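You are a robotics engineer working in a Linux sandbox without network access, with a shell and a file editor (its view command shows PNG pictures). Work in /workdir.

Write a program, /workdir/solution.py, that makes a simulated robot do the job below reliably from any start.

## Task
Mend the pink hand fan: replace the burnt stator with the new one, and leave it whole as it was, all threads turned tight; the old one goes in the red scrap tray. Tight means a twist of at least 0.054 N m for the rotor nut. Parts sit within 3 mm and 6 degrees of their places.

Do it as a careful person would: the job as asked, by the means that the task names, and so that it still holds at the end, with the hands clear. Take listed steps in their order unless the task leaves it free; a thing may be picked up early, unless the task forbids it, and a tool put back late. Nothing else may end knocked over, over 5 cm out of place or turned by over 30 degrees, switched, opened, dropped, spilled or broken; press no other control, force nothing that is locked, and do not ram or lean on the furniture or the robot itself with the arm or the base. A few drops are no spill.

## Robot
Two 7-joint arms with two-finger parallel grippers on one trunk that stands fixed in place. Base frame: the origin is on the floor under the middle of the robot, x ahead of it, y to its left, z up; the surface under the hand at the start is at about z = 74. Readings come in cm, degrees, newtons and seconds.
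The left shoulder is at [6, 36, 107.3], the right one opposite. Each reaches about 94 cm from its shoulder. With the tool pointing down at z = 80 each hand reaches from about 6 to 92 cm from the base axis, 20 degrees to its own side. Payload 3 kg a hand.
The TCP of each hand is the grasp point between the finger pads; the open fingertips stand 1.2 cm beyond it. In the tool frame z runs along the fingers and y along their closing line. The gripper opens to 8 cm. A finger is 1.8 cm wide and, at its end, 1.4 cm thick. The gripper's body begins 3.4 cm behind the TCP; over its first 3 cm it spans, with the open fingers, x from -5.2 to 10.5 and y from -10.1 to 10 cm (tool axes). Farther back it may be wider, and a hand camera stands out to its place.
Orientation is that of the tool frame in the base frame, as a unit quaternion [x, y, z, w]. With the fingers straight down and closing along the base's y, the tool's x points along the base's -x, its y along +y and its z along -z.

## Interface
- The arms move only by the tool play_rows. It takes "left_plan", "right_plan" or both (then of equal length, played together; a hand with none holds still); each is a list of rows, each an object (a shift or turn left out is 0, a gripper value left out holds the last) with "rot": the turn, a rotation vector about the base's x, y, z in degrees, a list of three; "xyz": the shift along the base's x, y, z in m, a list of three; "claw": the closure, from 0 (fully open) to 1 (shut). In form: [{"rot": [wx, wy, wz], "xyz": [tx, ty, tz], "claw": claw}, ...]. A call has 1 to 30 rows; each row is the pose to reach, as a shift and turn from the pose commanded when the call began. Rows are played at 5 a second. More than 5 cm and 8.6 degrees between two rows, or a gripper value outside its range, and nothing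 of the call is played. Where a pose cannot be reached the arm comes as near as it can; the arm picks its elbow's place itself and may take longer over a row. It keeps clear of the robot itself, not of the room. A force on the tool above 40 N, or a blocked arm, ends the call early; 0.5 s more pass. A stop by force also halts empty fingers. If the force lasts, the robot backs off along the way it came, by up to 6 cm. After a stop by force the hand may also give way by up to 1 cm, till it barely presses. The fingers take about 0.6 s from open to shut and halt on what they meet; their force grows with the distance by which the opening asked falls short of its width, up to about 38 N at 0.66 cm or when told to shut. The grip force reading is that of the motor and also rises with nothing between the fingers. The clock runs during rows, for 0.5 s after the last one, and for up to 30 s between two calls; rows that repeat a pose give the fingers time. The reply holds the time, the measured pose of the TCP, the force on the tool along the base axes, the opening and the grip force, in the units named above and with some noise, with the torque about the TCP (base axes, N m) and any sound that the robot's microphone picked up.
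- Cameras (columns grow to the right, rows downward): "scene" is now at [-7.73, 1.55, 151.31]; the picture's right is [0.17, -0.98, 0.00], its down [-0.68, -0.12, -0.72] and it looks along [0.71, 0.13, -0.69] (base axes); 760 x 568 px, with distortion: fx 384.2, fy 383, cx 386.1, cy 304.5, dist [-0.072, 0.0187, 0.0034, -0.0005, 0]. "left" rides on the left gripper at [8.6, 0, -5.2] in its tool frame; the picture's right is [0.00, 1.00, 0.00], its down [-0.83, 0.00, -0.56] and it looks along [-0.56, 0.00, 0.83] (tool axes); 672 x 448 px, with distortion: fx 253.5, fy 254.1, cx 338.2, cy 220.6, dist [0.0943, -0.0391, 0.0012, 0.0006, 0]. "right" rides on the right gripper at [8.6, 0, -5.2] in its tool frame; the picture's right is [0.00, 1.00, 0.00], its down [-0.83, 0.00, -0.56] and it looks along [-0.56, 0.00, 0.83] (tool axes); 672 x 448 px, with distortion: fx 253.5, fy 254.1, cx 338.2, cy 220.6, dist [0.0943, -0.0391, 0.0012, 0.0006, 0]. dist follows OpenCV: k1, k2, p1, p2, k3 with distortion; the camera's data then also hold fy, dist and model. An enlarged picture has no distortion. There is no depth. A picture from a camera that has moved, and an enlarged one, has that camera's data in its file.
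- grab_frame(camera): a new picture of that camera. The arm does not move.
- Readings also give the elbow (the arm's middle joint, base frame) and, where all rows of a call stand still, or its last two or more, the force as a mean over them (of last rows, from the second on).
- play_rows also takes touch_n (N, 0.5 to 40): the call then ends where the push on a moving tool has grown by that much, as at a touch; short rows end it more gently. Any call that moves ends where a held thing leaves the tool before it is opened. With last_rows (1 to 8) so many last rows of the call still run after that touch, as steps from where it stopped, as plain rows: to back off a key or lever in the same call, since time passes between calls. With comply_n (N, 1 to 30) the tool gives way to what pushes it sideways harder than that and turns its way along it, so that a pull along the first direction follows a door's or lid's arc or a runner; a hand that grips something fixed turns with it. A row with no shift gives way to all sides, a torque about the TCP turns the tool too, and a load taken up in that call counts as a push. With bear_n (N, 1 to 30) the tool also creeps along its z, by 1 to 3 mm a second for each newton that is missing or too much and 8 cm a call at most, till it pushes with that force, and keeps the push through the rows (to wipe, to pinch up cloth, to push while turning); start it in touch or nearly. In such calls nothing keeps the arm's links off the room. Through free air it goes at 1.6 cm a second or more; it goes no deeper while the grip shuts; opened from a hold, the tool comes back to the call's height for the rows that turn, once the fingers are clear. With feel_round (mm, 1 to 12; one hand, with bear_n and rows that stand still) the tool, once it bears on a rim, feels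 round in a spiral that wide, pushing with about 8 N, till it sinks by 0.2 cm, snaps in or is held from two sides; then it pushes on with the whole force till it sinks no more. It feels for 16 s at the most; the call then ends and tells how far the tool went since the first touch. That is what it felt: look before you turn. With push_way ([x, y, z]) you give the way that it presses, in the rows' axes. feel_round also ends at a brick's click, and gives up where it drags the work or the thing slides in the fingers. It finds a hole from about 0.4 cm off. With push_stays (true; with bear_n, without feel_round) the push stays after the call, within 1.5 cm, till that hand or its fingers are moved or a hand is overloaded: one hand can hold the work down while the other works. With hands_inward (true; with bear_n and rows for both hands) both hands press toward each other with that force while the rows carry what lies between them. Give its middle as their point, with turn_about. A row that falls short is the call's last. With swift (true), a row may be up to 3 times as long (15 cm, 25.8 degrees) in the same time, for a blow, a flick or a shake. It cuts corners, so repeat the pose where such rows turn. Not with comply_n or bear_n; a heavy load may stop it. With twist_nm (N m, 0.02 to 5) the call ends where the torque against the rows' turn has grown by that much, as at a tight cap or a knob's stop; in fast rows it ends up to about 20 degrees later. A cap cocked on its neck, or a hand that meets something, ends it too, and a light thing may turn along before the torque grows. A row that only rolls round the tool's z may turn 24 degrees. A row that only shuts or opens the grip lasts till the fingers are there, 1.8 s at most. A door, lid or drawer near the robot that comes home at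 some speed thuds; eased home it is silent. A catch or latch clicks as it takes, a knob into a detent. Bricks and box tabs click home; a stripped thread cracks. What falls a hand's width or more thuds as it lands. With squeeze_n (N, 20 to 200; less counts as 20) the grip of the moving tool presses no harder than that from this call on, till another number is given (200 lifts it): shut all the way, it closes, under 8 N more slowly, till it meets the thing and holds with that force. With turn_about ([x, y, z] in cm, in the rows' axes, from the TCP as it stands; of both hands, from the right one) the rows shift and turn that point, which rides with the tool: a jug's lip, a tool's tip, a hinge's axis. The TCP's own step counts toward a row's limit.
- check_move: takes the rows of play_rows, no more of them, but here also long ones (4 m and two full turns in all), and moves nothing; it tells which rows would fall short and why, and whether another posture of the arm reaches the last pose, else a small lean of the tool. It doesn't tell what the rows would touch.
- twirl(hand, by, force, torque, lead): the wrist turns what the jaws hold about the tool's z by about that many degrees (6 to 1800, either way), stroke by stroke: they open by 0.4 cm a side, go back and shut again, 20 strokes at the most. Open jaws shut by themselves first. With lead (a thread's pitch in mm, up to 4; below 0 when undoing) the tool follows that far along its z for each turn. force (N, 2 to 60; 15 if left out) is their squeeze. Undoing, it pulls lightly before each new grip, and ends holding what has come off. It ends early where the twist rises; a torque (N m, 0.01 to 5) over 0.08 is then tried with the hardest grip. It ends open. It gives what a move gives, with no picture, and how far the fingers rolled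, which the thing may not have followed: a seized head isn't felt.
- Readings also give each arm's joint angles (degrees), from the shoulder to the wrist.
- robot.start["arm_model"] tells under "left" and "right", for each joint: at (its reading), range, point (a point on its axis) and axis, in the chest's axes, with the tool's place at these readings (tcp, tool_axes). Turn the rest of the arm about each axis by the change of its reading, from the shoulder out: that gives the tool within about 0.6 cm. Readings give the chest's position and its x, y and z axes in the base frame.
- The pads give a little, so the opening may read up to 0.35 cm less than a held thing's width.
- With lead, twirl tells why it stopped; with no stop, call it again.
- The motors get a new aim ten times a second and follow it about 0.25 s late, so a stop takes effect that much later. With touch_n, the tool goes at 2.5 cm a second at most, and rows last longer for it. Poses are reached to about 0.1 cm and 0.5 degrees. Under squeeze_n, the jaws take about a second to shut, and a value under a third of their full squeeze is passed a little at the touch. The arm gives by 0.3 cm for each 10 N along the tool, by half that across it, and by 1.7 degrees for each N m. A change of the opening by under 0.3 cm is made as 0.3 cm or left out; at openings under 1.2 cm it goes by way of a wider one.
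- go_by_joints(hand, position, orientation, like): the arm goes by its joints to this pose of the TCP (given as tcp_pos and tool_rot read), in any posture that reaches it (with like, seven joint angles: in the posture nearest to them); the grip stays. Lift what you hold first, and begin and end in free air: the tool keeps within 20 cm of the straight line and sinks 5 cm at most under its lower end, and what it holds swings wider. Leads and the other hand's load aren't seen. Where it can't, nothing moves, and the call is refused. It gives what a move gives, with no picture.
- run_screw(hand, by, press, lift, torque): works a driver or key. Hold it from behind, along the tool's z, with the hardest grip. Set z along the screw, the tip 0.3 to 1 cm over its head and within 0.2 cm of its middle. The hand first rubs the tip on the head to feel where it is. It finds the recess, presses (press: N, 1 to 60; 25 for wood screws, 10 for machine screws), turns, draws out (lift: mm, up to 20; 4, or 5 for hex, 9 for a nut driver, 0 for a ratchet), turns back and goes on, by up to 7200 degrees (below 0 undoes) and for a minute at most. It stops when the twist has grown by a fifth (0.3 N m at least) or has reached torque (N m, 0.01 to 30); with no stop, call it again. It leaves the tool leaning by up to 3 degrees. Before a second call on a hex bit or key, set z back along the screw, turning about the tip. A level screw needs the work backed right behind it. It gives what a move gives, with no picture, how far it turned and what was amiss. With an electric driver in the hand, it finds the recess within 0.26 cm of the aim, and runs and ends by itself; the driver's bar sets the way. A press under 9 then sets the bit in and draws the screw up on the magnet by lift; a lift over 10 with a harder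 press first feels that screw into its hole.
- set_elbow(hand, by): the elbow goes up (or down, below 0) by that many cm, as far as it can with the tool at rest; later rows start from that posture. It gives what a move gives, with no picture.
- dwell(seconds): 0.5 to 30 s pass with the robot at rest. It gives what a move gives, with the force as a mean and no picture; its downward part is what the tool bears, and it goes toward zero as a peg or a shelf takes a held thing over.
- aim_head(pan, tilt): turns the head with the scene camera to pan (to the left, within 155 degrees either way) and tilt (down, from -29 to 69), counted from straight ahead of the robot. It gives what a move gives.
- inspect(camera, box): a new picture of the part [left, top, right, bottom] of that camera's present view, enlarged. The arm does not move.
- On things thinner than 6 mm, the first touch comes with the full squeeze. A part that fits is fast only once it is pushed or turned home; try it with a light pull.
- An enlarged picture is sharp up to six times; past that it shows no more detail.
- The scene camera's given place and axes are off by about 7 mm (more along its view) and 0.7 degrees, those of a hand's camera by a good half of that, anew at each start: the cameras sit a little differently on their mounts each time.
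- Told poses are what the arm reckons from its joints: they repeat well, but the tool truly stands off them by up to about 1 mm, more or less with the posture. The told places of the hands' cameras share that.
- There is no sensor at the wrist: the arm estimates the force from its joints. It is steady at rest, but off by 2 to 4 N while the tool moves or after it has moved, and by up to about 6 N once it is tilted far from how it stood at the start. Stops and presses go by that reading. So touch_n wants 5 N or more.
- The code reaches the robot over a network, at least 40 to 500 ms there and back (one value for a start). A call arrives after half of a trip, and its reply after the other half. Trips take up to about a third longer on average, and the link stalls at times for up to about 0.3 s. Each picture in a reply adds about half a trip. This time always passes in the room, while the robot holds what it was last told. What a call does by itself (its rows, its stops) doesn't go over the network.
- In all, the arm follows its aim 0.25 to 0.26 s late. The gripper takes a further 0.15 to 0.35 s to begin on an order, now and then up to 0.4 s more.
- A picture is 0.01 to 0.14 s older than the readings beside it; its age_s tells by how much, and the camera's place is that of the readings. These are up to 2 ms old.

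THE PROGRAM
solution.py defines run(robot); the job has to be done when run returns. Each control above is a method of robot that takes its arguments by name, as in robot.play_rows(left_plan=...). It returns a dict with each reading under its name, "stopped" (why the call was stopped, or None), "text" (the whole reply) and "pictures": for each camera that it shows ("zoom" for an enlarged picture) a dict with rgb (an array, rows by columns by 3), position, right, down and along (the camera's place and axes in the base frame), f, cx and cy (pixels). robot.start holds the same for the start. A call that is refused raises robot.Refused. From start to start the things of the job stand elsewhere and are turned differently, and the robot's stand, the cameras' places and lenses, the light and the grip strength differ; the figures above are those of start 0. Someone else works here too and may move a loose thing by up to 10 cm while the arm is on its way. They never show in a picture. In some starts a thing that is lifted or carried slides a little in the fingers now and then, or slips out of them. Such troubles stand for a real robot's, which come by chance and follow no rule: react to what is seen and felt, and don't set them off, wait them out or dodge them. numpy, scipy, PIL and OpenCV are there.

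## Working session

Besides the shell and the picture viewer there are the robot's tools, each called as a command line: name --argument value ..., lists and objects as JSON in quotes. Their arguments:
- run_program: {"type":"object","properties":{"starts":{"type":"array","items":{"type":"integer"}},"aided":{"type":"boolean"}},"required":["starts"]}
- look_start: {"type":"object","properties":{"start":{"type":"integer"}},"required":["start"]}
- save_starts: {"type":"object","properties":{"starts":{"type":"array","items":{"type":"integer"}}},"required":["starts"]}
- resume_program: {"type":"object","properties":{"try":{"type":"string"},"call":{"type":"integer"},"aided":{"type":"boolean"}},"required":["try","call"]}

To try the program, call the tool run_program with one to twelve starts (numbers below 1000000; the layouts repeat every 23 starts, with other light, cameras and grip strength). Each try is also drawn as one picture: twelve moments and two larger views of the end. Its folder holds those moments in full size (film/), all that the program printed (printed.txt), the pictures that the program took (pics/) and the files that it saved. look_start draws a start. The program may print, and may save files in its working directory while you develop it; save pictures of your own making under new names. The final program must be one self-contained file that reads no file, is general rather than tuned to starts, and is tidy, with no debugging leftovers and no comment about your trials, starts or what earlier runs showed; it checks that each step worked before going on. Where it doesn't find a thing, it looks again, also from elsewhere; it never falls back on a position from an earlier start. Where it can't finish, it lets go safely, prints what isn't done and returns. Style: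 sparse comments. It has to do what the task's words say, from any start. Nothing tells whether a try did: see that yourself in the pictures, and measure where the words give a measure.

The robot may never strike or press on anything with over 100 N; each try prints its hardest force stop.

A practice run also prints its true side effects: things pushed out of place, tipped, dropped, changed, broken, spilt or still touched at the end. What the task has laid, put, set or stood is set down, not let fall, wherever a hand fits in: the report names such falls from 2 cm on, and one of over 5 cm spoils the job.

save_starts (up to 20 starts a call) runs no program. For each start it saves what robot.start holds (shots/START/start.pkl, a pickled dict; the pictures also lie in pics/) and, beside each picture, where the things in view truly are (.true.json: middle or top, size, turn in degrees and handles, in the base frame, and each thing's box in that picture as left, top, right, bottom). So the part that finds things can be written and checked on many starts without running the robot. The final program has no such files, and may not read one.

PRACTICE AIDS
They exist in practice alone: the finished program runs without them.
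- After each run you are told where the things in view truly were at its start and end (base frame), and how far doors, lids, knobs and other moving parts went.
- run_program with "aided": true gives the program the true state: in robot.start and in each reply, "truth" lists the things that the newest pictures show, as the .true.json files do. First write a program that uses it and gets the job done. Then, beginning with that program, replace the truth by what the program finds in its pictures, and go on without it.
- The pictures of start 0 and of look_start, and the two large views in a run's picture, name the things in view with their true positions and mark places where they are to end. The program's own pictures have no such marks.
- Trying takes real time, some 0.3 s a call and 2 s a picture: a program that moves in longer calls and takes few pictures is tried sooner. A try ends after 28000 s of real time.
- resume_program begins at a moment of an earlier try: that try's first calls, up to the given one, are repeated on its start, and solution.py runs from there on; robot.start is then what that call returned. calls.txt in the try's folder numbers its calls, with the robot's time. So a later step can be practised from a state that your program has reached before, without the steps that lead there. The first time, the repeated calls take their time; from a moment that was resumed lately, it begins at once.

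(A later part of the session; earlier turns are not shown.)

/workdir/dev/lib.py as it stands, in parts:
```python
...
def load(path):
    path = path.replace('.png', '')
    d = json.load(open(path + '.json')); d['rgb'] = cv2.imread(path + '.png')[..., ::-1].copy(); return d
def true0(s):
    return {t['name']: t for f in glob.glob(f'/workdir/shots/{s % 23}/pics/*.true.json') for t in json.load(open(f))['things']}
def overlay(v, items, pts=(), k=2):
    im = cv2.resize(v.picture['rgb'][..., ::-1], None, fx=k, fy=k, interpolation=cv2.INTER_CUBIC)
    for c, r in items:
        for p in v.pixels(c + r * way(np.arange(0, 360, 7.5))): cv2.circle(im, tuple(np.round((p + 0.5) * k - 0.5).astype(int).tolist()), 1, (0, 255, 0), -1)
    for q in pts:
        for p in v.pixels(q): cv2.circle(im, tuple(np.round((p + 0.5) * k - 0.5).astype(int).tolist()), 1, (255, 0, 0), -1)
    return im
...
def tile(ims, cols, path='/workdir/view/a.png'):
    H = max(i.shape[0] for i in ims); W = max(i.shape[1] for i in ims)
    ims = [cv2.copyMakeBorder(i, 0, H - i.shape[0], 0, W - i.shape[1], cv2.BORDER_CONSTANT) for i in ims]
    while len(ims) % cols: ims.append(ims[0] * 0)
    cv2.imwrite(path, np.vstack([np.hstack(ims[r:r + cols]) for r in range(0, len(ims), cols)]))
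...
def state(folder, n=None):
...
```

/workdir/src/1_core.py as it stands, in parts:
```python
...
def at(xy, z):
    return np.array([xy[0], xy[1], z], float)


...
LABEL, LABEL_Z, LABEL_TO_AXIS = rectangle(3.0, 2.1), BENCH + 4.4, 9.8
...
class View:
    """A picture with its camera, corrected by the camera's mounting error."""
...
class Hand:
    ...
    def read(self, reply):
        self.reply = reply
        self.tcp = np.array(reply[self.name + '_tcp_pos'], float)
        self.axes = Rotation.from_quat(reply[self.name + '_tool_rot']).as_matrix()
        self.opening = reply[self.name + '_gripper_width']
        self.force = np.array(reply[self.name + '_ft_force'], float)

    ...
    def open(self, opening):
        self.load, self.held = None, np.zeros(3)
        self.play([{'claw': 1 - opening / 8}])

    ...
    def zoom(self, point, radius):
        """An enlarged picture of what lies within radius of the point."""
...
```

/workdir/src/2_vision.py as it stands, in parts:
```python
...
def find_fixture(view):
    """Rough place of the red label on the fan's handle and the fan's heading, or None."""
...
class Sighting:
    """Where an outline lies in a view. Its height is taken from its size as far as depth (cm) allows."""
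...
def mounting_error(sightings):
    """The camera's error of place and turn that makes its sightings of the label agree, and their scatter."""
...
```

```bash
cd /workdir; sed -n 1,430p src/4_job.py
```

```text
CROSSING_Z = BENCH + 10


class Bench:
    """What stands where, and how the hands get about, find loose parts, take them and set them down."""

    def __init__(self, robot):
        self.robot = robot
        self.hands = [Hand(robot, 'left'), Hand(robot, 'right')]
        self.worker, self.holder = self.hands
        self.axis = self.heading = self.tray = None
        self.fixed, self.overviews = [], []
        self.fitted = [BURNT, ROTOR, NUT, GUARD]
        self.lies, self.twist = {}, {}

    def fixture(self):
        back = -way(self.heading)
        return [post(self.axis, 4.65, RIM_Z + 0.1, bore=4.0), post(self.axis, 5.4, BENCH + 2.8, bore=4.0),
                post(self.axis, 4.6, BASKET_Z), post(self.axis, 0.3, SHAFT_TOP),
                Block(self.axis + 8.7 * back, self.heading, 4.4, 2.6, LABEL_Z + 0.1),
                Block(self.axis + 4.2 * back, self.heading, 11.4, 7.1, BENCH + 0.85)]

    def blocks(self, without=None):
        if self.axis is None:
            return []
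        blocks = self.fixed + self.fixture()
        if self.tray:
            middle, long = self.tray
            for b, out, half in zip((0, 90, 180, 270), (6.2, 4.7) * 2, (5, 6.5) * 2):
                blocks.append(Block(middle + out * way(long + b), long + b, 0.35, half, BENCH + 3))
        for part, top in {**{p: at(self.axis, p.seat) for p in self.fitted}, **self.lies}.items():
            if part is not without:
                blocks += [post(top, part.width / 2, top[2]), post(top, part.radius, top[2] - 0.75)]
        return blocks

    def travel(self, hand, point, yaw, lean=0.0):
        """Rise, cross over clear of everything, and come down to the point. A load is kept low."""
        top = max(CROSSING_Z, point[2], min(hand.aim[2], CROSSING_Z + 4))
        here, there = np.r_[at(hand.aim, max(top, hand.aim[2])), hand.angles], np.r_[at(point, top), yaw, lean, 0]
        detours = [[], [np.r_[there[:3], here[3:]]], [np.r_[here[:3], there[3:]]]]
        if self.axis is not None:
            inward = at(self.axis - 12 * way(self.heading), top + 2)
            detours.append([np.r_[inward, here[3:]], np.r_[inward, there[3:]]])
        blocks = self.blocks()

        def room(poses):
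            return min(min(hand_clearance(p[:3], attitude(*p[3:]), hand.opening, self.fixed), 1.5)
                       + 5 * min(hand.spare_reach(p[:3], attitude(*p[3:])) - 0.1, 0) for p in poses)

        poses = max((path([here, here, *detour, there], 2 if hand.load else 3.5) for detour in detours), key=room)
        poses[:, 2] = np.maximum(lowest_clear(hand, poses, blocks), 0 if hand.load else poses[:, 2])
        if hand.follow(path([np.r_[hand.aim, hand.angles], poses[0], *poses, poses[-1], np.r_[point, there[3:]]], 3.6)):
            raise hand.held_up()

    def rest(self, hand):
        place = np.array([42, 44 * hand.side, BENCH + 26])
        if np.linalg.norm(hand.aim - place) > 1:
            self.travel(hand, place, 0)

    def use(self, hand):
        """Get the other hand out of the way and this one's camera ready."""
        self.rest(self.holder if hand is self.worker else self.worker)
        if hand.error is NO_ERROR:
            self.calibrate(hand, at(self.axis - LABEL_TO_AXIS * way(self.heading), LABEL_Z), self.heading)

    def find_fan(self):
        found = find_fixture(View(self.robot.start['pictures']['scene']))
        for hand in self.hands:
            self.rest(hand)
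        for pan, tilt in ((0, 45), (20, 45), (-20, 45), (0, 58)):
            if found:
                break
            self.robot.aim_head(pan=pan, tilt=tilt)
            found = find_fixture(View(self.robot.grab_frame(camera='scene')['pictures']['scene']))
        if not found:
            raise Trouble('the fan is not to be seen')
        return found

    def calibrate(self, hand, label, heading):
        """Find the hand camera's mounting error from views of the label; returns the label's place and turn."""
        hand.open(8)
        for shift, height in ((0, 12), (-4, 15), (4, 15)):
            self.travel(hand, label + shift * way(heading) + height * UP, heading)
            seen = Sighting(hand.zoom(label, 6), LABEL, label, 5, 1.6, heading + np.arange(-12, 13, 4), 0.07)
            if seen.share > 0.7:
                break
        else:
            raise Trouble('the label on the fan is not to be seen')
        label, heading = at(seen.centre, LABEL_Z), seen.turn
        sightings = []
        for turn, height in ((0, 12), (0, 4), (-90, 4), (-180, 4), (-180, 12), (-135, 8), (-45, 8), (45, 6)):
            hand.go(label + height * UP, heading + turn * hand.side)
            seen = Sighting(View(hand.zoom(label, 3).picture), LABEL, label, 2.2, 1.6, [heading], 0.045)
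            if seen.share > 0.7:
                sightings.append(seen)
            if len(sightings) >= 5:
                hand.error, label, scatter = mounting_error(sightings)
                if scatter < 0.06:
                    return label, np.median([s.turn for s in sightings])
        raise Trouble(f'the {hand.name} camera gives no steady view of the fan')

    def survey(self):
        label, heading = self.find_fan()
        self.worker, self.holder = sorted(self.hands, key=lambda h: apart(h.shoulder, label))
        hand = self.worker
        label, self.heading = self.calibrate(hand, label, heading)
        self.axis = label + LABEL_TO_AXIS * way(self.heading)
        for back, turn in ((1, -180), (3, 0)):
            hand.go(at(self.axis - back * way(self.heading), BENCH + 22), self.heading + turn * hand.side)
            self.overviews.append(hand.look())
        leaflet = find_leaflet(self.overviews[1], self.axis, self.heading)
        if leaflet:
            foot, back, half = leaflet
            self.fixed.append(Block(foot + 9.7 * way(back), back, 10, max(44 - half, half), BENCH + 27, slope=0.35))
        peg = find_box(self.overviews[1], self.axis, 30, BENCH + 0.4, lambda rgb: blueness(rgb) > 0.3, 25)
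        if peg:
            self.fixed += [Block(*peg, 2.6, 2.6, BENCH + 0.5), post(peg[0], 0.5, BENCH + 1.2)]
        self.seek_tray(self.axis, self.overviews[::-1])
        self.seek(NEW, self.axis, self.overviews)

    def sight(self, hand, part, near, within, depth=0.02, step=None):
        size = np.abs(part.outline[:, 0]).max()
        view = hand.zoom(near + part.outline[:, 2].min() * UP, size + within + depth / 2 + 0.3)
        return Sighting(view, part.outline, near, within, depth, step=step or part.step)

    def hover(self, hand, point, height, turn=0):
        """Take the hand above the point, or as near to that as it comes with ease."""
        stand, toward = at(point, BENCH + height), bearing(point - hand.shoulder)
        yaw = toward + turn * hand.side
        for _ in range(60):
            if hand.spare_reach(stand, attitude(yaw)) > 1 and hand_clearance(stand, attitude(yaw), 8, self.fixed) > 3:
                break
            stand = stand - way(toward)
        self.travel(hand, stand, yaw)

    def looks_around(self, hand, near, views=()):
        """The given views, then new ones from above the place and from all over the bench."""
        yield from views
        stands = [np.array([x, y, 0.0]) for x in (50, 70) for y in (-24, 0, 24)]
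        for stand in [near] + sorted(stands, key=lambda s: apart(s, near)):
            for turn in (0, -160):
                self.hover(hand, stand, 20, turn)
                yield hand.look()

    def seek_tray(self, near, views=()):
        for view in self.looks_around(self.worker, near, views):
            self.tray = find_tray(view, near, 42)
            if self.tray:
                return
        raise Trouble('the scrap tray is not to be found')

    def seek(self, part, near, views=()):
        """Look till the part is found, on the fixture if it was lost there, else on the mat."""
        hand, refuted = self.worker, []
        self.lies.pop(part, None)
        self.use(hand)
        hand.open(8)
        if not views and clearance(at(near, BENCH), self.fixture()) < 3:
            for turn in (0, -160, -80):
                if self.identify(part, at(near, BENCH + 3 + part.height), 5, 3, turn):
                    return
        for view in self.looks_around(hand, near, views):
            for lump in [l for l in lumps(view, near, part) if clearance(l, self.blocks()) > 0][:3]:
                if not any(apart(lump, other) < 1.5 for other in refuted):
                    if self.identify(part, at(lump, BENCH + part.height), 1.5):
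                        return
                    refuted.append(lump)
        raise Trouble(f'the {part.name} is not to be found')

    def identify(self, part, near, within, depth=0.02, turn=0):
        """Look closely whether the part stands upright near that place, and note where."""
        hand = self.worker
        self.hover(hand, near, 15, turn)
        seen = self.sight(hand, part, near, within, depth, step=max(1.3 * part.step, within / 100))
        if depth > 0.1 and seen.share > 0.3:
            seen = self.sight(hand, part, seen.centre, 0.5, 0.8)
        if seen.share > 0.45:
            self.lies[part] = seen.centre
        return part in self.lies

    def free_spots(self, part, hands):
        """Bare places on the mat for the part's top: beside the fan and well within reach of the hands first."""
        spots = grid(at(self.axis, BENCH), 36, 2).reshape(-1, 3)
        reach = np.min([hand.spare_reach(spots + 2 * UP, attitude(0)) for hand in hands], axis=0)
        aside = np.abs((spots - self.axis) @ way(self.heading + 90))
        good = (clearance(spots, self.blocks(without=part)) > part.radius + 3.5) & (apart(spots, self.tray[0]) > 9)
        disc = np.concatenate([r * way(np.arange(0, 360, 30)) for r in (0.5, part.radius / 2 + 1, part.radius + 2)])
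        good &= np.any([is_mat(view.sample(spots[:, None] + disc)).all(1) for view in self.overviews], axis=0) & (reach > 2)
        cost = apart(spots, self.axis + 4 * self.worker.side * way(self.heading + 90)) + 2 * np.maximum(10 - reach, 0) + 20 * (aside < 12)
        return spots[good][np.argsort(cost[good])][:60] + part.height * UP

    def put_down(self, hand, spot, yaw, lean):
        part = hand.load
        point = grip_point(spot, part, yaw, lean)
        self.travel(hand, point + 1.5 * UP, yaw, lean)
        if not hand.lower(point[2] - 0.8):
            raise Trouble(f'the {part.name} met nothing to stand on')
        hand.open(part.opening)
        self.twist[part] += yaw
        hand.go(hand.aim + 4 * UP, step=2)

    def park(self, hand, taker=None):
        """Set the held part on the mat where the taker can fetch it."""
        part, (yaw, lean, _) = hand.load, hand.angles
        spots = self.free_spots(part, [hand, taker or self.worker])
        if len(spots):
            _, spot, yaw, lean = plan_grip(hand, part, spots, self.blocks(), yaw, leans=[lean])
        if not len(spots) or spot is None:
            raise Trouble(f'there is no room for the {part.name}')
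        self.put_down(hand, spot, yaw, lean)
        self.lies[part] = spot

    def fetch(self, hand, part):
        """Get the loose part upright into the hand, by way of a nearer place if it lies awkwardly."""
        for _ in range(10):
            blocks = self.blocks(without=part)
            plans = {h: plan_grip(h, part, [self.lies[part]], blocks, self.heading) for h in self.hands}
            taker = max(plans, key=lambda h: plans[h][0] + (h is hand))
            merit, _, yaw, lean = plans[taker]
            if merit == -np.inf:
                raise Trouble(f'the {part.name} lies out of reach')
            self.use(taker)
            if self.pick(taker, part, yaw, lean):
                if taker is hand and not lean:
                    return
                self.park(taker, hand)
        raise Trouble(f'the {part.name} could not be picked up')

    def pick(self, hand, part, yaw, lean):
        spot = self.lies[part]
        on_mat = spot[2] < BENCH + part.height + 0.25
        hand.open(part.opening + 2)
        self.travel(hand, at(grip_point(spot, part, yaw, lean), max(spot[2] + 5, BENCH + 7.5 * (not on_mat))), yaw, lean)
        seen = self.sight(hand, part, at(spot, BENCH + part.height) if on_mat else spot, 1.0, 0.02 if on_mat else 0.4)
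        if seen.share < 0.35:
            self.seek(part, spot)
            return False
        self.lies[part] = seen.centre
        if apart(seen.centre, spot) > 0.6:
            return False
        if part is NEW:
            self.twist[part] = bright_bearing(seen.view, seen.centre, [1.08, 1.13], 6) - self.heading - 30
        point = grip_point(seen.centre, part, yaw, lean)
        hand.go(at(point, hand.aim[2]), opening=part.opening)
        if not self.close_on(hand, part, point):
            return False
        del self.lies[part]
        self.lift(hand)
        return True

    def close_on(self, hand, part, point, squeeze=20):
        """Come down on the part with open fingers and grip it."""
        hand.move(point, step=0.4, touch_n=6)
        if hand.tcp[2] < point[2] + 0.3 and hand.grip(part, squeeze):
            return True
        hand.open(part.opening)
        hand.move(hand.aim + 3 * UP, step=1)
        return False

    def lift(self, hand):
        self.twist[hand.load] = self.twist.get(hand.load, 0) - hand.angles[0]
        hand.go(hand.aim + 2 * UP, step=0.4)

    def in_hand(self):
        """Measure where the held part sits between the fingers; returns the height of its top."""
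        hand, part = self.worker, self.worker.load
        seen = self.sight(hand, part, hand.tcp + hand.axes @ hand.held, 0.5, depth=0.45)
        if seen.share > 0.25:
            hand.held = (seen.centre - hand.tcp) @ hand.axes
        return (hand.tcp + hand.axes @ hand.held)[2]


class Repair(Bench):
    """The work on the fan."""

    def __init__(self, robot):
        super().__init__(robot)
        self.handle_held = False
        self.nut_out = 0

    def find_axis(self):
        """Measure the basket's rim from above."""
        hand, near = self.worker, at(self.axis, RIM_Z)
        self.use(hand)
        for height, turn in ((13, 0), (15, 0), (14, -160)):
            self.travel(hand, at(near, BENCH + height), self.heading + turn * hand.side)
            hand.open(6.5)
            if GUARD in self.fitted:
                seen = self.sight(hand, GUARD, at(near, GUARD.seat), 0.8)
            else:
                seen = Sighting(hand.zoom(near, 5.3), RIM, near, 0.7, 0.08, step=0.04)
            if seen.share > 0.3:
                self.axis = seen.centre
                return
        raise Trouble('the fan is not where it was')

    def take_hold(self):
        """The other hand presses the handle into the nest, behind the button."""
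        hand, ahead = self.holder, way(self.heading)
        point = at(self.axis - 8.7 * ahead, LABEL_Z + 1.3)
        self.travel(self.worker, at(self.axis, BENCH + 14), self.heading - 180 * self.worker.side)
        hand.go(point - 5 * ahead + 22 * hand.side * way(self.heading + 90) + 14 * UP, self.heading, 70, -180 * hand.side, opening=0)
        self.handle_held = True
        hand.go(point - 5 * ahead + 5 * UP)
        hand.go(point + 1.2 * UP, step=2)
        if not hand.lower(point[2] - 0.7):
            raise Trouble('the handle is not where it was')
        hand.play([{}] * 10, bear_n=27, push_way=[0, 0, -1], push_stays=True)

    def let_go(self):
        hand, ahead = self.holder, way(self.heading)
        hand.move(hand.aim + 2.5 * UP, step=0.7)
        hand.go(hand.aim - 5 * ahead + 3 * UP)
        hand.go(hand.aim + 22 * hand.side * way(self.heading + 90) + 9 * UP)
        self.handle_held = False
        self.rest(hand)

    def grip_fitted(self, part, yaw, top, squeeze=20):
        hand = self.worker
        hand.go(at(self.axis, max(top + 2.5, SHAFT_TOP + 2.2)), yaw, opening=part.opening, step=2)
        if not self.close_on(hand, part, at(self.axis, top + part.above), squeeze):
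            raise Mishap(f'the {part.name} could not be gripped', self.axis)

    def release(self, part):
        """Open the fingers round a part on the fan and draw them out of the basket."""
        self.worker.open(part.opening)
        self.worker.move(at(self.worker.aim, BENCH + 10), step=1.2)

    def seated(self, part, slack=0.22):
        hand = self.worker
        hand.open(6.5)
        for rise in (0, 2):
            hand.go(at(self.axis, BENCH + 10 + rise))
            seen = self.sight(hand, part, at(self.axis, part.seat), 0.6, depth=0.6)
            if seen.share > 0.35 and abs(seen.centre[2] - part.seat) < slack:
                return True
        return False

    def insist(self, step, part):
        """Do a step with a part; after a mishap find the part again and start the step anew."""
        for _ in range(6):
            try:
                return step(part)
            except Mishap as mishap:
                print(f'{mishap}; looking for it')
                self.recover(part, mishap.place)
        raise Trouble(f'the {part.name} keeps going astray')

    def recover(self, part, place):
        for hand in self.hands:
            if hand.load:
                self.park(hand)
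                return
            if hand.aim[2] < BENCH + 10:
                hand.move(at(hand.aim, BENCH + 10), step=1.2)
        if part in self.fitted:
            self.fitted.remove(part)
        if part is BURNT and self.scrapped():
            return
        self.seek(part, place)
        top = self.lies[part]
        if part is NUT and apart(top, self.axis) < 0.4 and top[2] < NUT_START + 0.2:
            self.nut_out = np.clip((self.lies.pop(NUT)[2] - NUT.seat) / PITCH * 360 + 1080, 0, THREAD)
            self.fitted.append(NUT)

    def pop_guard(self):
        """Pull the guard slowly out of its catches, with the handle held, and leave it lying on the basket."""
        hand = self.worker
        self.find_axis()
        self.take_hold()
        for pull, step in ((0.9, 0.035), (1.1, 0.035), (1.2, 0.07), (1.2, 0.1)):
            try:
                self.grip_fitted(GUARD, hand.angles[0], GUARD.seat, squeeze=35)
                start = hand.aim
                hand.move(start + pull * UP, step=step)
                free = hand.heard('pop')
                hand.lower(start[2], step=0.1)
            except Mishap:
                free = hand.heard('pop')
            self.release(GUARD)
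            if free:
                break
            self.let_go()
            self.find_axis()
            self.take_hold()
        self.let_go()
        if not free:
            raise Trouble('the guard does not come loose')

    def stroke(self, start, end, squeeze=20):
        """Regrip the nut and turn it from the yaw start to the yaw end, following the thread."""
        hand = self.worker
        heights = NUT.seat + NUT.above + PITCH / 360 * np.clip([self.nut_out, self.nut_out + end - start], 0, THREAD)
        if abs(hand.angles[0] - start) > 1 or not hand.load:
            hand.open(NUT.opening)
            hand.go(at(self.axis, heights[0]), start)
            if not hand.grip(NUT, squeeze):
                raise Mishap('the nut could not be gripped', self.axis)
        hand.go(at(self.axis, heights[1]), end)
        self.nut_out += end - start

    def nut_holds(self):
        """Lift the gripped nut a little and see whether the fan comes along."""
        hand, near = self.worker, at(self.axis, RIM_Z + 0.2)
        hand.go(hand.aim + 0.6 * UP, step=0.2)
        holds = Sighting(hand.zoom(near, 5.3), RIM, near, 0.5, 0.5, step=0.04).centre[2] > RIM_Z + 0.2
        if holds:
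            hand.go(hand.aim - 0.6 * UP, step=0.2)
        return holds

    def lift_off(self, part):
        """Get the part from the fan into the working hand."""
        hand = self.worker
        self.find_axis()
        if part is NUT:
            low, high = hand.yaw_range(self.axis)
            self.grip_fitted(NUT, low, NUT.seat + PITCH / 360 * min(self.nut_out, THREAD))
            while self.nut_out < THREAD + 60 or self.nut_holds():
                if self.nut_out > 2 * THREAD:
                    raise Trouble('the nut does not come off')
                self.stroke(low, high)
        else:
            self.grip_fitted(part, self.heading, part.seat + 0.1 * (part is GUARD))
        self.fitted.remove(part)
        self.lift(hand)

    def lay_aside(self, part):
        if part in self.fitted:
            self.lift_off(part)
```

```bash
cd /workdir; sed -n '431,$p' src/4_job.py
```

```text
        elif clearance(at(self.lies[part], BENCH), self.fixture()) < part.radius:
            self.fetch(self.worker, part)
        if self.worker.load:
            self.park(self.worker)

    def plan_scrap(self, hand):
        middle, long = self.tray
        spots = np.array([at(middle, BENCH + 0.4 + BURNT.height) + a * way(long) + b * way(long + 90)
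                          for a in np.arange(-4, 4.1) for b in np.arange(-2.5, 2.6, 0.5)])
        return plan_grip(hand, BURNT, spots[np.argsort(apart(spots, middle))], self.blocks(), self.heading, LEANS[::4] + LEANS[3::4])

    def scrapped(self):
        """Whether something dark lies in the tray."""
        hand = max(self.hands, key=lambda h: (h.error is not NO_ERROR, -apart(h.shoulder, self.tray[0])))
        self.use(hand)
        hand.open(8)
        self.hover(hand, self.tray[0] + 5 * way(bearing(self.tray[0] - hand.shoulder)), 16)
        view = hand.look()
        self.tray = find_tray(view, self.tray[0], 24) or self.tray
        return dark_area(view, *self.tray) > 1.5

    def scrap(self, part):
        if part not in self.fitted and part not in self.lies:
            return
        hand = self.worker if self.plan_scrap(self.worker)[0] > -3 else max(self.hands, key=lambda h: self.plan_scrap(h)[0])
        if part in self.fitted:
            self.lift_off(part)
            if hand is not self.worker:
                self.park(self.worker, hand)
        if not hand.load:
            self.fetch(hand, part)
        for _ in range(3):
            middle = self.tray[0]
            _, spot, yaw, lean = self.plan_scrap(hand)
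            if spot is None:
                raise Mishap('the tray is out of reach', hand.tcp)
            self.travel(hand, at(grip_point(spot, part, yaw, lean), BENCH + 12), yaw, lean)
            self.tray = find_tray(hand.look(), middle, 24) or self.tray
            if apart(self.tray[0], middle) < 0.7:
                break
        self.put_down(hand, spot, yaw, lean)
        if not self.scrapped():
            raise Mishap('the burnt stator is not in the tray', spot)

    def bring(self, part, period=360):
        """Fetch the part and hold it just over the shaft, turned as it belongs."""
        hand = self.worker
        self.find_axis()
        self.fetch(hand, part)
        self.in_hand()
        low, high = hand.yaw_range(self.axis)
        yaws = np.arange(low + (-self.twist[part] - low) % period, high, period)
        yaw = high if part is NUT else min(yaws if len(yaws) else [self.heading], key=lambda y: abs(y - self.heading))
        above = at(self.axis, SHAFT_TOP + 0.7 + part.height) - attitude(yaw) @ hand.held
        self.travel(hand, above, yaw)
        hand.go(above - 0.25 * UP)

    def slide_on(self, part, end):
        """Lower the held part over the shaft till its top is at the height end, feeling round where it catches."""
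        hand = self.worker
        hand.lower(end + hand.held[2] - 0.4, step=0.12)
        for _ in range(3):
            if self.in_hand() < end + 0.22:
                return
            hand.play([{}] * 5, bear_n=8, feel_round=3)
        if self.in_hand() > end + 0.22 and not (part is NUT and self.nut_holds()):
            raise Mishap(f'the {part.name} does not go on', self.axis)

    def fit(self, part):
        self.bring(part, 60 if part is NEW else 360)
        self.slide_on(part, part.seat)
        self.twist[part] = 0
        self.release(part)
        self.fitted.append(part)
        if not self.seated(part):
            raise Mishap(f'the {part.name} does not sit right', self.axis)

    def screw_on(self, part):
        """Run the nut down till less than half a turn is left."""
        hand = self.worker
        low, high = hand.yaw_range(self.axis)
        if part in self.fitted:
            self.find_axis()
            self.grip_fitted(part, high, part.seat + PITCH / 360 * self.nut_out)
        else:
            self.bring(part)
            self.slide_on(part, NUT_START)
            self.nut_out = THREAD
            self.stroke(high, low)
            if not self.nut_holds():
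                raise Mishap('the nut does not take the thread', self.axis)
            self.fitted.append(part)
        while self.nut_out > 170:
            self.stroke(high, max(low, high - self.nut_out + 150))
        self.release(part)

    def tighten_nut(self):
        """Turn on with the handle held till the pads slide over the nut's lobes and it stays behind."""
        hand = self.worker
        self.find_axis()
        self.take_hold()
        middle = self.heading - 185 * hand.side
        hand.go(at(self.axis, NUT.seat + 2.5), middle + 30, opening=NUT.opening)
        hand.go(at(self.axis, NUT.seat + NUT.above), step=0.5)
        before, still = None, 0
        for _ in range(40):
            self.stroke(middle + 30, middle - 30, squeeze=25)
            hand.open(NUT.opening + 1)
            foot = at(self.axis, ROTOR.seat + 0.05)
            lobes = bright_bearing(hand.zoom(foot, 2), foot, [0.88, 0.92, 0.96, 1.0], 9, arc=60)
            still = still + 1 if before is not None and abs(wrap(lobes - before, 40)) < 6 else 0
            before = lobes
            if still == 2:
                break
        self.release(NUT)
        self.let_go()
        if still < 2 or not self.seated(NUT):
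            raise Trouble('the nut does not come tight')

    def snap_on(self, part):
        """Lay the guard on the basket and push it down by its hub till it snaps."""
        hand = self.worker
        self.bring(part)
        hand.lower(part.seat + hand.held[2] - 0.4, step=0.12)
        self.twist[part] = 0
        self.release(part)
        self.fitted.append(part)
        if not self.seated(part, 0.4):
            raise Mishap('the guard does not sit right', self.axis)
        hand.go(at(self.axis, part.seat + 2.2), opening=0, step=0.4)
        hand.lower(part.seat + 0.7)
        snapped = False
        for _ in range(30):
            stopped = hand.play([{'xyz': [*(1e-4 * hand.force[:2]), -0.0012]}] * 2)
            snapped = hand.heard('snap', 'click')
            if snapped or stopped or hand.force[2] > 35:
                break
        hand.play([{'xyz': [0, 0, rise / 100]} for rise in (0.5, 1, 2, 3, 4)])
        hand.aim = hand.tcp
        if not snapped:
            raise Mishap('the guard does not snap home', self.axis)
        if not self.seated(part):
            raise Trouble('the guard does not sit right')

    def stand_back(self):
        """Set down what is still held and take both hands away."""
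        for hand in (self.holder, self.worker):
            try:
                if hand is self.holder and self.handle_held:
                    self.let_go()
                if hand.load in self.fitted:
                    self.release(hand.load)
                elif hand.load:
                    self.park(hand)
                self.rest(hand)
            except (Trouble, self.robot.Refused) as trouble:
                print(f'While standing back: {trouble}.')


def run(robot):
    job = Repair(robot)
    steps = [('find the fan, the tray and the new stator', job.survey),
             ('loosen the guard', job.pop_guard),
             ('take off the guard', job.insist, job.lay_aside, GUARD),
             ('take off the nut', job.insist, job.lay_aside, NUT),
             ('take off the rotor', job.insist, job.lay_aside, ROTOR),
             ('scrap the burnt stator', job.insist, job.scrap, BURNT),
             ('fit the new stator', job.insist, job.fit, NEW),
             ('fit the rotor', job.insist, job.fit, ROTOR),
             ('screw on the nut', job.insist, job.screw_on, NUT),
             ('tighten the nut', job.tighten_nut),
             ('snap on the guard', job.insist, job.snap_on, GUARD)]
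    for index, (_, step, *arguments) in enumerate(steps):
        try:
            step(*arguments)
        except (Trouble, robot.Refused) as trouble:
            print(f'Stopped: {trouble}. Not done: {"; ".join(s[0] for s in steps[index:])}.')
            break
    else:
        print('The fan is mended.')
    job.stand_back()
```

```bash
cd /workdir; cat dev/hook.py dev/lib.py dev/build.sh dev/lg.sh; ls dev; ls runs/034_start2 runs/034_start2/pics; cat runs/034_start2/log.txt | cut -c1-220 | head -80
```

```text
# ---- development hook ----
import functools, traceback
np.set_printoptions(precision=2, suppress=True, linewidth=200)
_S = {'depth': 0, 'truth': {}, 't': 0, 'n': 0}
_NAMES = {'guard': 'front guard', 'nut': 'rotor nut', 'rotor': 'white rotor', 'burnt stator': 'burnt stator', 'new stator': 'new stator'}


def _say(*a):
    with open('log.txt', 'a') as f: print(f"[{_S['n']:4d} {_S['t']:6.1f}]" + ' ' * _S['depth'], *a, file=f)


def _fmt(a):
    if isinstance(a, (Part, Hand)): return a.name
    if isinstance(a, (float, np.floating)): return f'{a:.2f}'
    if isinstance(a, Sighting): return f'<{a.centre} share {a.share:.2f} score {a.score:.2f}>'
    if isinstance(a, View): return 'view'
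    if isinstance(a, (list, tuple)): return '(' + ', '.join(_fmt(x) for x in a) + ')'
    return str(a)


def _true(name):
    t = _S['truth'].get(name)
    if not t: return ''
    top = np.array(t['centre']) + [0, 0, t['size'][2] / 2]
    return f"true {top} yaw {t.get('yaw')} tilt {t.get('tilt')}"


class _Robot:
    def __init__(self, r):
        self._r, self.start, self.Refused = r, r.start, r.Refused
        self.resumed = "arm_model" not in r.start
        for t in r.start.get('truth', []): _S['truth'][t['name']] = t

    def __getattr__(self, k):
        f = getattr(self._r, k)
        def call(**kw):
            out = f(**kw)
            _S['n'] += 1; _S['t'] = out.get('time', _S['t'])
            for t in out.get('truth', []): _S['truth'][t['name']] = t
            heard = [l for l in out['text'].split('\n') if 'heard' in l]
            why = (out.get('stopped') or '').split('; the commanded')[0].replace('the force on the tool changed by as much as was asked', 'touch')
            if why or heard:
                h = 'left' if 'left_plan' in kw or kw.get('hand') == 'left' else 'right'
                _say('  !', why[:140], heard or '', out.get(h + '_tcp_pos'), out.get(h + '_ft_force'))
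            return out
        return call


import pickle, os
_SAVED = {}


class _P(pickle.Pickler):
    def persistent_id(self, o):
        if isinstance(o, Part): return ('part', o.name)
        if isinstance(o, _Robot): return ('robot',)
        if isinstance(o, type) and globals().get(o.__name__) is o: return ('cls', o.__name__)
        if o is NO_ERROR: return ('noerr',)
        if isinstance(o, View):
            if id(o) not in _SAVED:
                _SAVED[id(o)] = (f'view{len(_SAVED)}.pkl', o)
                pickle.dump((o.picture, o.origin, o.axes), open(_SAVED[id(o)][0], 'wb'))
            return ('view', _SAVED[id(o)][0])


def _load(robot, folder, n):
    class U(pickle.Unpickler):
        def persistent_load(self, k):
            if k[0] == 'part': return {p.name: p for p in (GUARD, NUT, ROTOR, BURNT, NEW)}[k[1]]
            if k[0] == 'robot': return robot
            if k[0] == 'cls': return globals()[k[1]]
            if k[0] == 'noerr': return NO_ERROR
            pic, origin, axes = pickle.load(open(f'/workdir/runs/{folder}/{k[1]}', 'rb'))
            v = View(pic); v.origin, v.axes = origin, axes
            return v
    _S['n'] = n
    return U(open(f'/workdir/runs/{folder}/state{n}.pkl', 'rb')).load()


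def _dump(job):
    for h in job.hands: h.reply = {k: v for k, v in h.reply.items() if k not in ('pictures', 'truth')}
    if not os.path.exists(f"state{_S['n']}.pkl"): _P(open(f"state{_S['n']}.pkl", 'wb')).dump(job)


def _wrap(cls, name, enter=True):
    f = getattr(cls, name)
    @functools.wraps(f)
    def g(self, *a, **k):
        if enter: _say(name, *[_fmt(x) for x in a]); _dump(self)
        _S['depth'] += 1
        try:
            out = f(self, *a, **k)
        except Exception as e:
            if not getattr(e, 'told', 0): _say('raised', type(e).__name__, e); e.told = 1
            raise
        finally:
            _S['depth'] -= 1
        extra = ''
        if name == 'sight': extra = a[1].name + ' ' + _true(_NAMES[a[1].name])
        if name == 'find_axis': extra = f'{self.axis} ' + _true('pink hand fan')
        if name == 'survey': extra = f'{self.worker.name} axis {self.axis} head {self.heading:.1f} err {self.worker.error} tray {self.tray} fixed {[(b.centre[:2], round(b.heading), round(b.width, 1)) for b in self.fixed]}'
        if name == 'in_hand': extra = f'held {self.worker.held}'
        if name == 'slide_on': extra = f'tcp {self.worker.tcp} f {self.worker.force}'
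        if name == 'grip': extra = f'{self.opening} tcp {self.tcp}'
        if out is not None or extra: _say('=', name, _fmt(out) if out is not None else '', extra)
        return out
    setattr(cls, name, g)


for _c in (Bench, Repair):
    for _n in [n for n in vars(_c) if not n.startswith('_') and n not in ('blocks', 'fixture', 'travel', 'free_spots', 'stroke', 'rest', 'looks_around', 'use', 'hover', 'release', 'lift', 'insist', 'put_down', 'close_on', 'grip_fitted') and callable(getattr(_c, n))]:
        _wrap(_c, _n, enter=_n not in ('sight', 'find_axis', 'in_hand', 'seated', 'nut_holds', 'plan_scrap', 'scrapped'))
_run = run


def run(robot):
    try:
        globals().get('experiment', _run)(_Robot(robot))
    except Exception as e:
        _say(traceback.format_exc())
        print('EXC', type(e).__name__, e, [f.name for f in traceback.extract_tb(e.__traceback__) if f.name not in ('g', 'run')])
    _say('END')
import sys, json, glob, time
for _f in sorted(glob.glob('/workdir/src/*.py')): exec(compile(open(_f).read(), _f, 'exec'))
np.set_printoptions(precision=3, suppress=True, linewidth=200)
def load(path):
    path = path.replace('.png', '')
    d = json.load(open(path + '.json')); d['rgb'] = cv2.imread(path + '.png')[..., ::-1].copy(); return d
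def true0(s):
    return {t['name']: t for f in glob.glob(f'/workdir/shots/{s % 23}/pics/*.true.json') for t in json.load(open(f))['things']}
def overlay(v, items, pts=(), k=2):
    im = cv2.resize(v.picture['rgb'][..., ::-1], None, fx=k, fy=k, interpolation=cv2.INTER_CUBIC)
    for c, r in items:
        for p in v.pixels(c + r * way(np.arange(0, 360, 7.5))): cv2.circle(im, tuple(np.round((p + 0.5) * k - 0.5).astype(int).tolist()), 1, (0, 255, 0), -1)
    for q in pts:
        for p in v.pixels(q): cv2.circle(im, tuple(np.round((p + 0.5) * k - 0.5).astype(int).tolist()), 1, (255, 0, 0), -1)
    return im
def planim(v, c, half, n=500):
    return np.nan_to_num(v.sample(grid(np.array(c, float), half, 2 * half / n)))[::-1, ::-1, ::-1].astype(np.uint8).copy()
def tile(ims, cols, path='/workdir/view/a.png'):
    H = max(i.shape[0] for i in ims); W = max(i.shape[1] for i in ims)
    ims = [cv2.copyMakeBorder(i, 0, H - i.shape[0], 0, W - i.shape[1], cv2.BORDER_CONSTANT) for i in ims]
    while len(ims) % cols: ims.append(ims[0] * 0)
    cv2.imwrite(path, np.vstack([np.hstack(ims[r:r + cols]) for r in range(0, len(ims), cols)]))
import pickle, re, os
def state(folder, n=None):
    if n is None: n = max(int(f.split('state')[-1][:-4]) for f in glob.glob(f'/workdir/runs/{folder}/state*.pkl'))
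    class U(pickle.Unpickler):
        def persistent_load(self, k):
            if k[0] == 'part': return {p.name: p for p in (GUARD, NUT, ROTOR, BURNT, NEW)}[k[1]]
            if k[0] == 'robot': return None
            if k[0] == 'cls': return globals()[k[1]]
            if k[0] == 'noerr': return NO_ERROR
            pic, origin, axes = pickle.load(open(f'/workdir/runs/{folder}/{k[1]}', 'rb'))
            v = View(pic); v.origin, v.axes = origin, axes
            return v
    return U(open(f'/workdir/runs/{folder}/state{n}.pkl', 'rb')).load()
def pic(folder, n, error=NO_ERROR):
    return View(load(glob.glob(f'/workdir/runs/{folder}/pics/{n:03d}_*.png')[0]), error)
def tcp_of(view, hand):
    axes = view.told @ hand.mount[1].T
    return np.array(view.picture['position']) - axes @ hand.mount[0], axes
def picpath(folder, n):
    calls = [int(l.split()[0]) for l in open(f'/workdir/runs/{folder}/calls.txt') if l[0].isdigit() and l.split()[-1] in ('inspect', 'grab_frame')]
    files = sorted((f for f in glob.glob(f'/workdir/runs/{folder}/pics/*.png') if '/000_' not in f), key=lambda f: int(f.split('/')[-1].split('_')[0]))
    return files[calls.index(n) - len(calls)]
def pic(folder, n, error=NO_ERROR):
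    return View(load(picpath(folder, n)), error)
#!/bin/sh
cd /workdir && cat src/*.py > solution.py
if [ "$1" != "final" ]; then cat dev/hook.py $1 >> solution.py; fi
python -c "import ast;ast.parse(open('/workdir/solution.py').read())"
#!/bin/sh
# lg.sh folder from-regex [to-regex]
sed -n "/$2/,/${3:-Traceback}/p" /workdir/runs/$1/log.txt | sed -e 's/ stopped in row/ r/; s/ (left hand): touch//; s/ (right hand): touch//; s/ score [0-9.]*//; s/^\[ *\([0-9]*\) *\([0-9]*\)[.0-9]*\]/\1 \2/' | sed 's/  */ /g' | grep -v "= bring\|= pick True" | cut -c1-230
base.py
build.sh
e1.py
e10.py
e11.py
e12.py
e13.py
e14.py
e15.py
e16.py
e17.py
e18.py
e2.py
e3.py
e4.py
e5.py
e6.py
e7.py
e8.py
e9.py
err0.npy
err13.npy
err17.npy
err19.npy
err3.npy
geo.py
hook.py
k1.py
kin.py
last.sh
lg.sh
lib.py
mont.py
src_v1
t1.py
t10.py
t11.py
t12.py
t13.py
t14.py
t2.py
t3.py
t4.py
t5.py
t6.py
t7.py
t8.py
t9.py
vt.py
x1.py
x2.py
x3.py
x4.py
runs/034_start2:
calls.txt
film
film.png
log.txt
pics
printed.txt
solution.py
state0.pkl
state2.pkl
state21.pkl
view0.pkl
view1.pkl

runs/034_start2/pics:
000_left.json
000_left.png
000_right.json
000_right.png
000_scene.json
000_scene.png
006_zoom.json
006_zoom.png
009_zoom.json
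009_zoom.png
011_zoom.json
011_zoom.png
014_zoom.json
014_zoom.png
016_zoom.json
016_zoom.png
019_zoom.json
019_zoom.png
021_zoom.json
021_zoom.png
024_zoom.json
024_zoom.png
026_zoom.json
026_zoom.png
[   0    0.0] survey
[   0    0.0]  find_fan
[   2    6.9]  = find_fan ([71.25 17.25 78.4 ], 0) 
[   2    6.9]  calibrate left [71.25 17.25 78.4 ] 0
[  21   34.6]   raised Trouble the left camera gives no steady view of the fan
[  21   34.6] stand_back
[  22   39.9] END
```

```bash
cd /workdir; cat runs/034_start2/calls.txt; cat > dev/t20.py <<'E'
exec(open('/workdir/dev/lib.py').read())
for folder in ('034_start2','034_start110','034_start20'):
    files = sorted(f for f in glob.glob(f'/workdir/runs/{folder}/pics/*zoom.png'))[:9]
    s=int(folder.split('start')[1]); T=true0(s)
    print(folder, T['pink hand fan']['centre'], T['pink hand fan'].get('yaw'))
    job=state(folder,2)
    v=View(load(files[0]))
    lab,head=find_fixture(View(load(f'/workdir/runs/{folder}/pics/000_scene.png')))
    seen=Sighting(v,LABEL,lab,5,1.6,head+np.arange(-12,13,4),0.07); print(lab,head,seen.centre,seen.turn,seen.share)
    label,heading=at(seen.centre,LABEL_Z),seen.turn
    ss=[];ims=[]
    for f in files[1:]:
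        v=View(load(f)); q=Sighting(v,LABEL,label,2.2,1.6,[heading],0.045); print(f[-12:],v.origin,q.centre,round(q.turn,1),round(q.share,2),round(q.score,2), v.picture.get('age_s'))
        ims.append(overlay(v,[],[q.centre+Rotation.from_euler('z',q.turn,degrees=True).apply(LABEL[:,:3])],k=1))
        if q.share>0.7: ss.append(q)
        if len(ss)>=5: print(mounting_error(ss))
    if folder=='034_start2': tile(ims,3)
E
python dev/t20.py
```

```text
1 2.9 s play_rows
2 6.9 s play_rows
3 7.7 s play_rows
4 11.5 s play_rows
5 11.6 s inspect
6 15.0 s play_rows
7 15.1 s inspect
8 16.4 s play_rows
9 16.5 s inspect
10 20.0 s play_rows
11 20.1 s inspect
12 23.6 s play_rows
13 23.7 s inspect
14 25.2 s play_rows
15 25.3 s inspect
16 27.5 s play_rows
17 27.6 s inspect
18 31.0 s play_rows
19 31.1 s inspect
20 34.6 s play_rows
21 34.7 s inspect
22 39.9 s play_rows
034_start2 [74.9, 16.0, 77.2] -90.0
[71.25 17.25 78.4 ] 0 [69.136 15.72  78.181] -0.188984518258526 1.0
009_zoom.png [60.53 15.67 95.52] [69.143 15.607 78.23 ] -0.2 1.0 0.96 0.124
011_zoom.png [60.63 15.76 87.62] [69.243 15.752 78.187] -0.1 1.0 0.95 0.112
014_zoom.png [69.18 24.3  87.57] [69.011 16.016 78.274] 0.1 1.0 0.7 0.123
016_zoom.png [77.88 15.7  87.55] [69.279 16.298 78.254] -0.0 1.0 0.94 0.121
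019_zoom.png [77.84 15.72 95.56] [69.272 16.285 78.252] -0.2 1.0 0.95 0.106
(array([ 0.112,  0.068, -0.105, -0.216,  0.62 ,  0.299]), array([69.226, 15.972, 78.4  ]), np.float64(0.08786704310185094))
021_zoom.png [75.37 22.08 91.55] [69.126 16.206 78.31 ] -0.2 1.0 0.95 0.101
(array([ 0.193,  0.17 , -0.187, -0.291,  1.306,  0.616]), array([69.226, 15.955, 78.4  ]), np.float64(0.3106625329546003))
024_zoom.png [63.18 22.06 91.61] [69.025 15.85  78.208] -0.1 1.0 0.95 0.099
(array([ 0.38 ,  0.271, -0.264, -0.328,  1.587,  0.897]), array([69.251, 15.984, 78.4  ]), np.float64(0.5784219422014746))
026_zoom.png [63.21  9.87 89.53] [69.393 15.803 78.206] -0.0 1.0 0.95 0.12
(array([ 0.448,  0.314, -0.352, -0.567,  2.27 ,  0.508]), array([69.224, 16.004, 78.4  ]), np.float64(0.7508446702170117))
034_start110 [74.9, 11.0, 77.2] -90.0
[69.5  10.25 78.4 ] 0 [69.304 11.076 78.634] 0.5647504197680057 1.0
009_zoom.png [60.63 10.96 95.61] [69.282 11.074 78.657] 0.6 1.0 0.96 0.109
011_zoom.png [60.67 11.   87.54] [69.272 11.039 78.652] 0.5 1.0 0.94 0.095
014_zoom.png [69.26 19.71 87.58] [69.222 10.812 78.704] 0.6 1.0 0.73 0.119
016_zoom.png [77.94 11.08 87.58] [68.993 10.854 78.678] 0.5 1.0 0.94 0.112
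019_zoom.png [77.91 11.15 95.56] [68.965 10.979 78.658] 0.6 1.0 0.95 0.115
(array([-0.128, -0.268,  0.141,  0.034,  0.193,  0.165]), array([69.124, 10.971, 78.4  ]), np.float64(0.06763737239333753))
021_zoom.png [75.17 17.1  91.57] [69.081 10.847 78.666] 0.6 1.0 0.96 0.09
(array([-0.234, -0.539,  0.271,  0.038,  0.373,  0.407]), array([69.126, 11.002, 78.4  ]), np.float64(0.2805091542202059))
024_zoom.png [62.93 16.94 91.55] [69.319 10.944 78.657] 0.4 1.0 0.96 0.116
(array([-0.392, -0.797,  0.407,  0.068,  0.76 ,  0.601]), array([69.119, 10.97 , 78.4  ]), np.float64(0.5341228347765193))
026_zoom.png [63.1   4.81 89.56] [69.197 11.137 78.637] 0.6 1.0 0.96 0.093
(array([-0.498, -1.042,  0.541,  0.149,  0.898,  0.553]), array([69.135, 10.972, 78.4  ]), np.float64(0.8275780944168988))
034_start20 [69.8, 1.0, 77.2] -90.0
[63.75  1.25 78.4 ] 0 [64.346  0.954 77.342] -0.12745806973044732 1.0
009_zoom.png [55.74  0.89 95.52] [64.284  0.947 77.433] -0.1 1.0 0.96 0.025
011_zoom.png [55.71  0.89 87.67] [64.253  0.914 77.429] -0.1 1.0 0.94 0.057
013_zoom.png [64.32  9.52 87.49] [64.118  0.914 77.485] -0.2 1.0 0.64 0.031
016_zoom.png [72.99  0.9  87.57] [64.119  1.012 77.425] -0.1 1.0 0.94 0.049
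018_zoom.png [73.03  0.92 95.59] [64.123  1.002 77.418] -0.1 1.0 0.95 0.04
(array([ 0.087,  0.494, -0.835,  0.046, -0.144, -0.125]), array([64.192,  0.967, 78.4  ]), np.float64(0.017039507428239974))
026_zoom.png [54.52 17.08 94.19] [63.183 -2.843 76.797] -0.1 0.0 0.0 0.043
(array([ 0.178,  0.987, -1.669,  0.089, -0.29 , -0.226]), array([64.192,  0.967, 78.4  ]), np.float64(0.016766364672498656))
030_zoom.png [65.32  0.89 92.16] [62.087 -1.199 77.003] -0.1 0.0 0.0 0.048
(array([ 0.27 ,  1.48 , -2.502,  0.13 , -0.43 , -0.318]), array([64.192,  0.967, 78.4  ]), np.float64(0.017353769531670577))
063_zoom.png [65.43  0.96 92.11] [62.076 -1.206 77.008] -0.1 0.0 0.0 0.032
(array([ 0.363,  1.973, -3.335,  0.17 , -0.568, -0.401]), array([64.192,  0.968, 78.4  ]), np.float64(0.017847523527952304))
```

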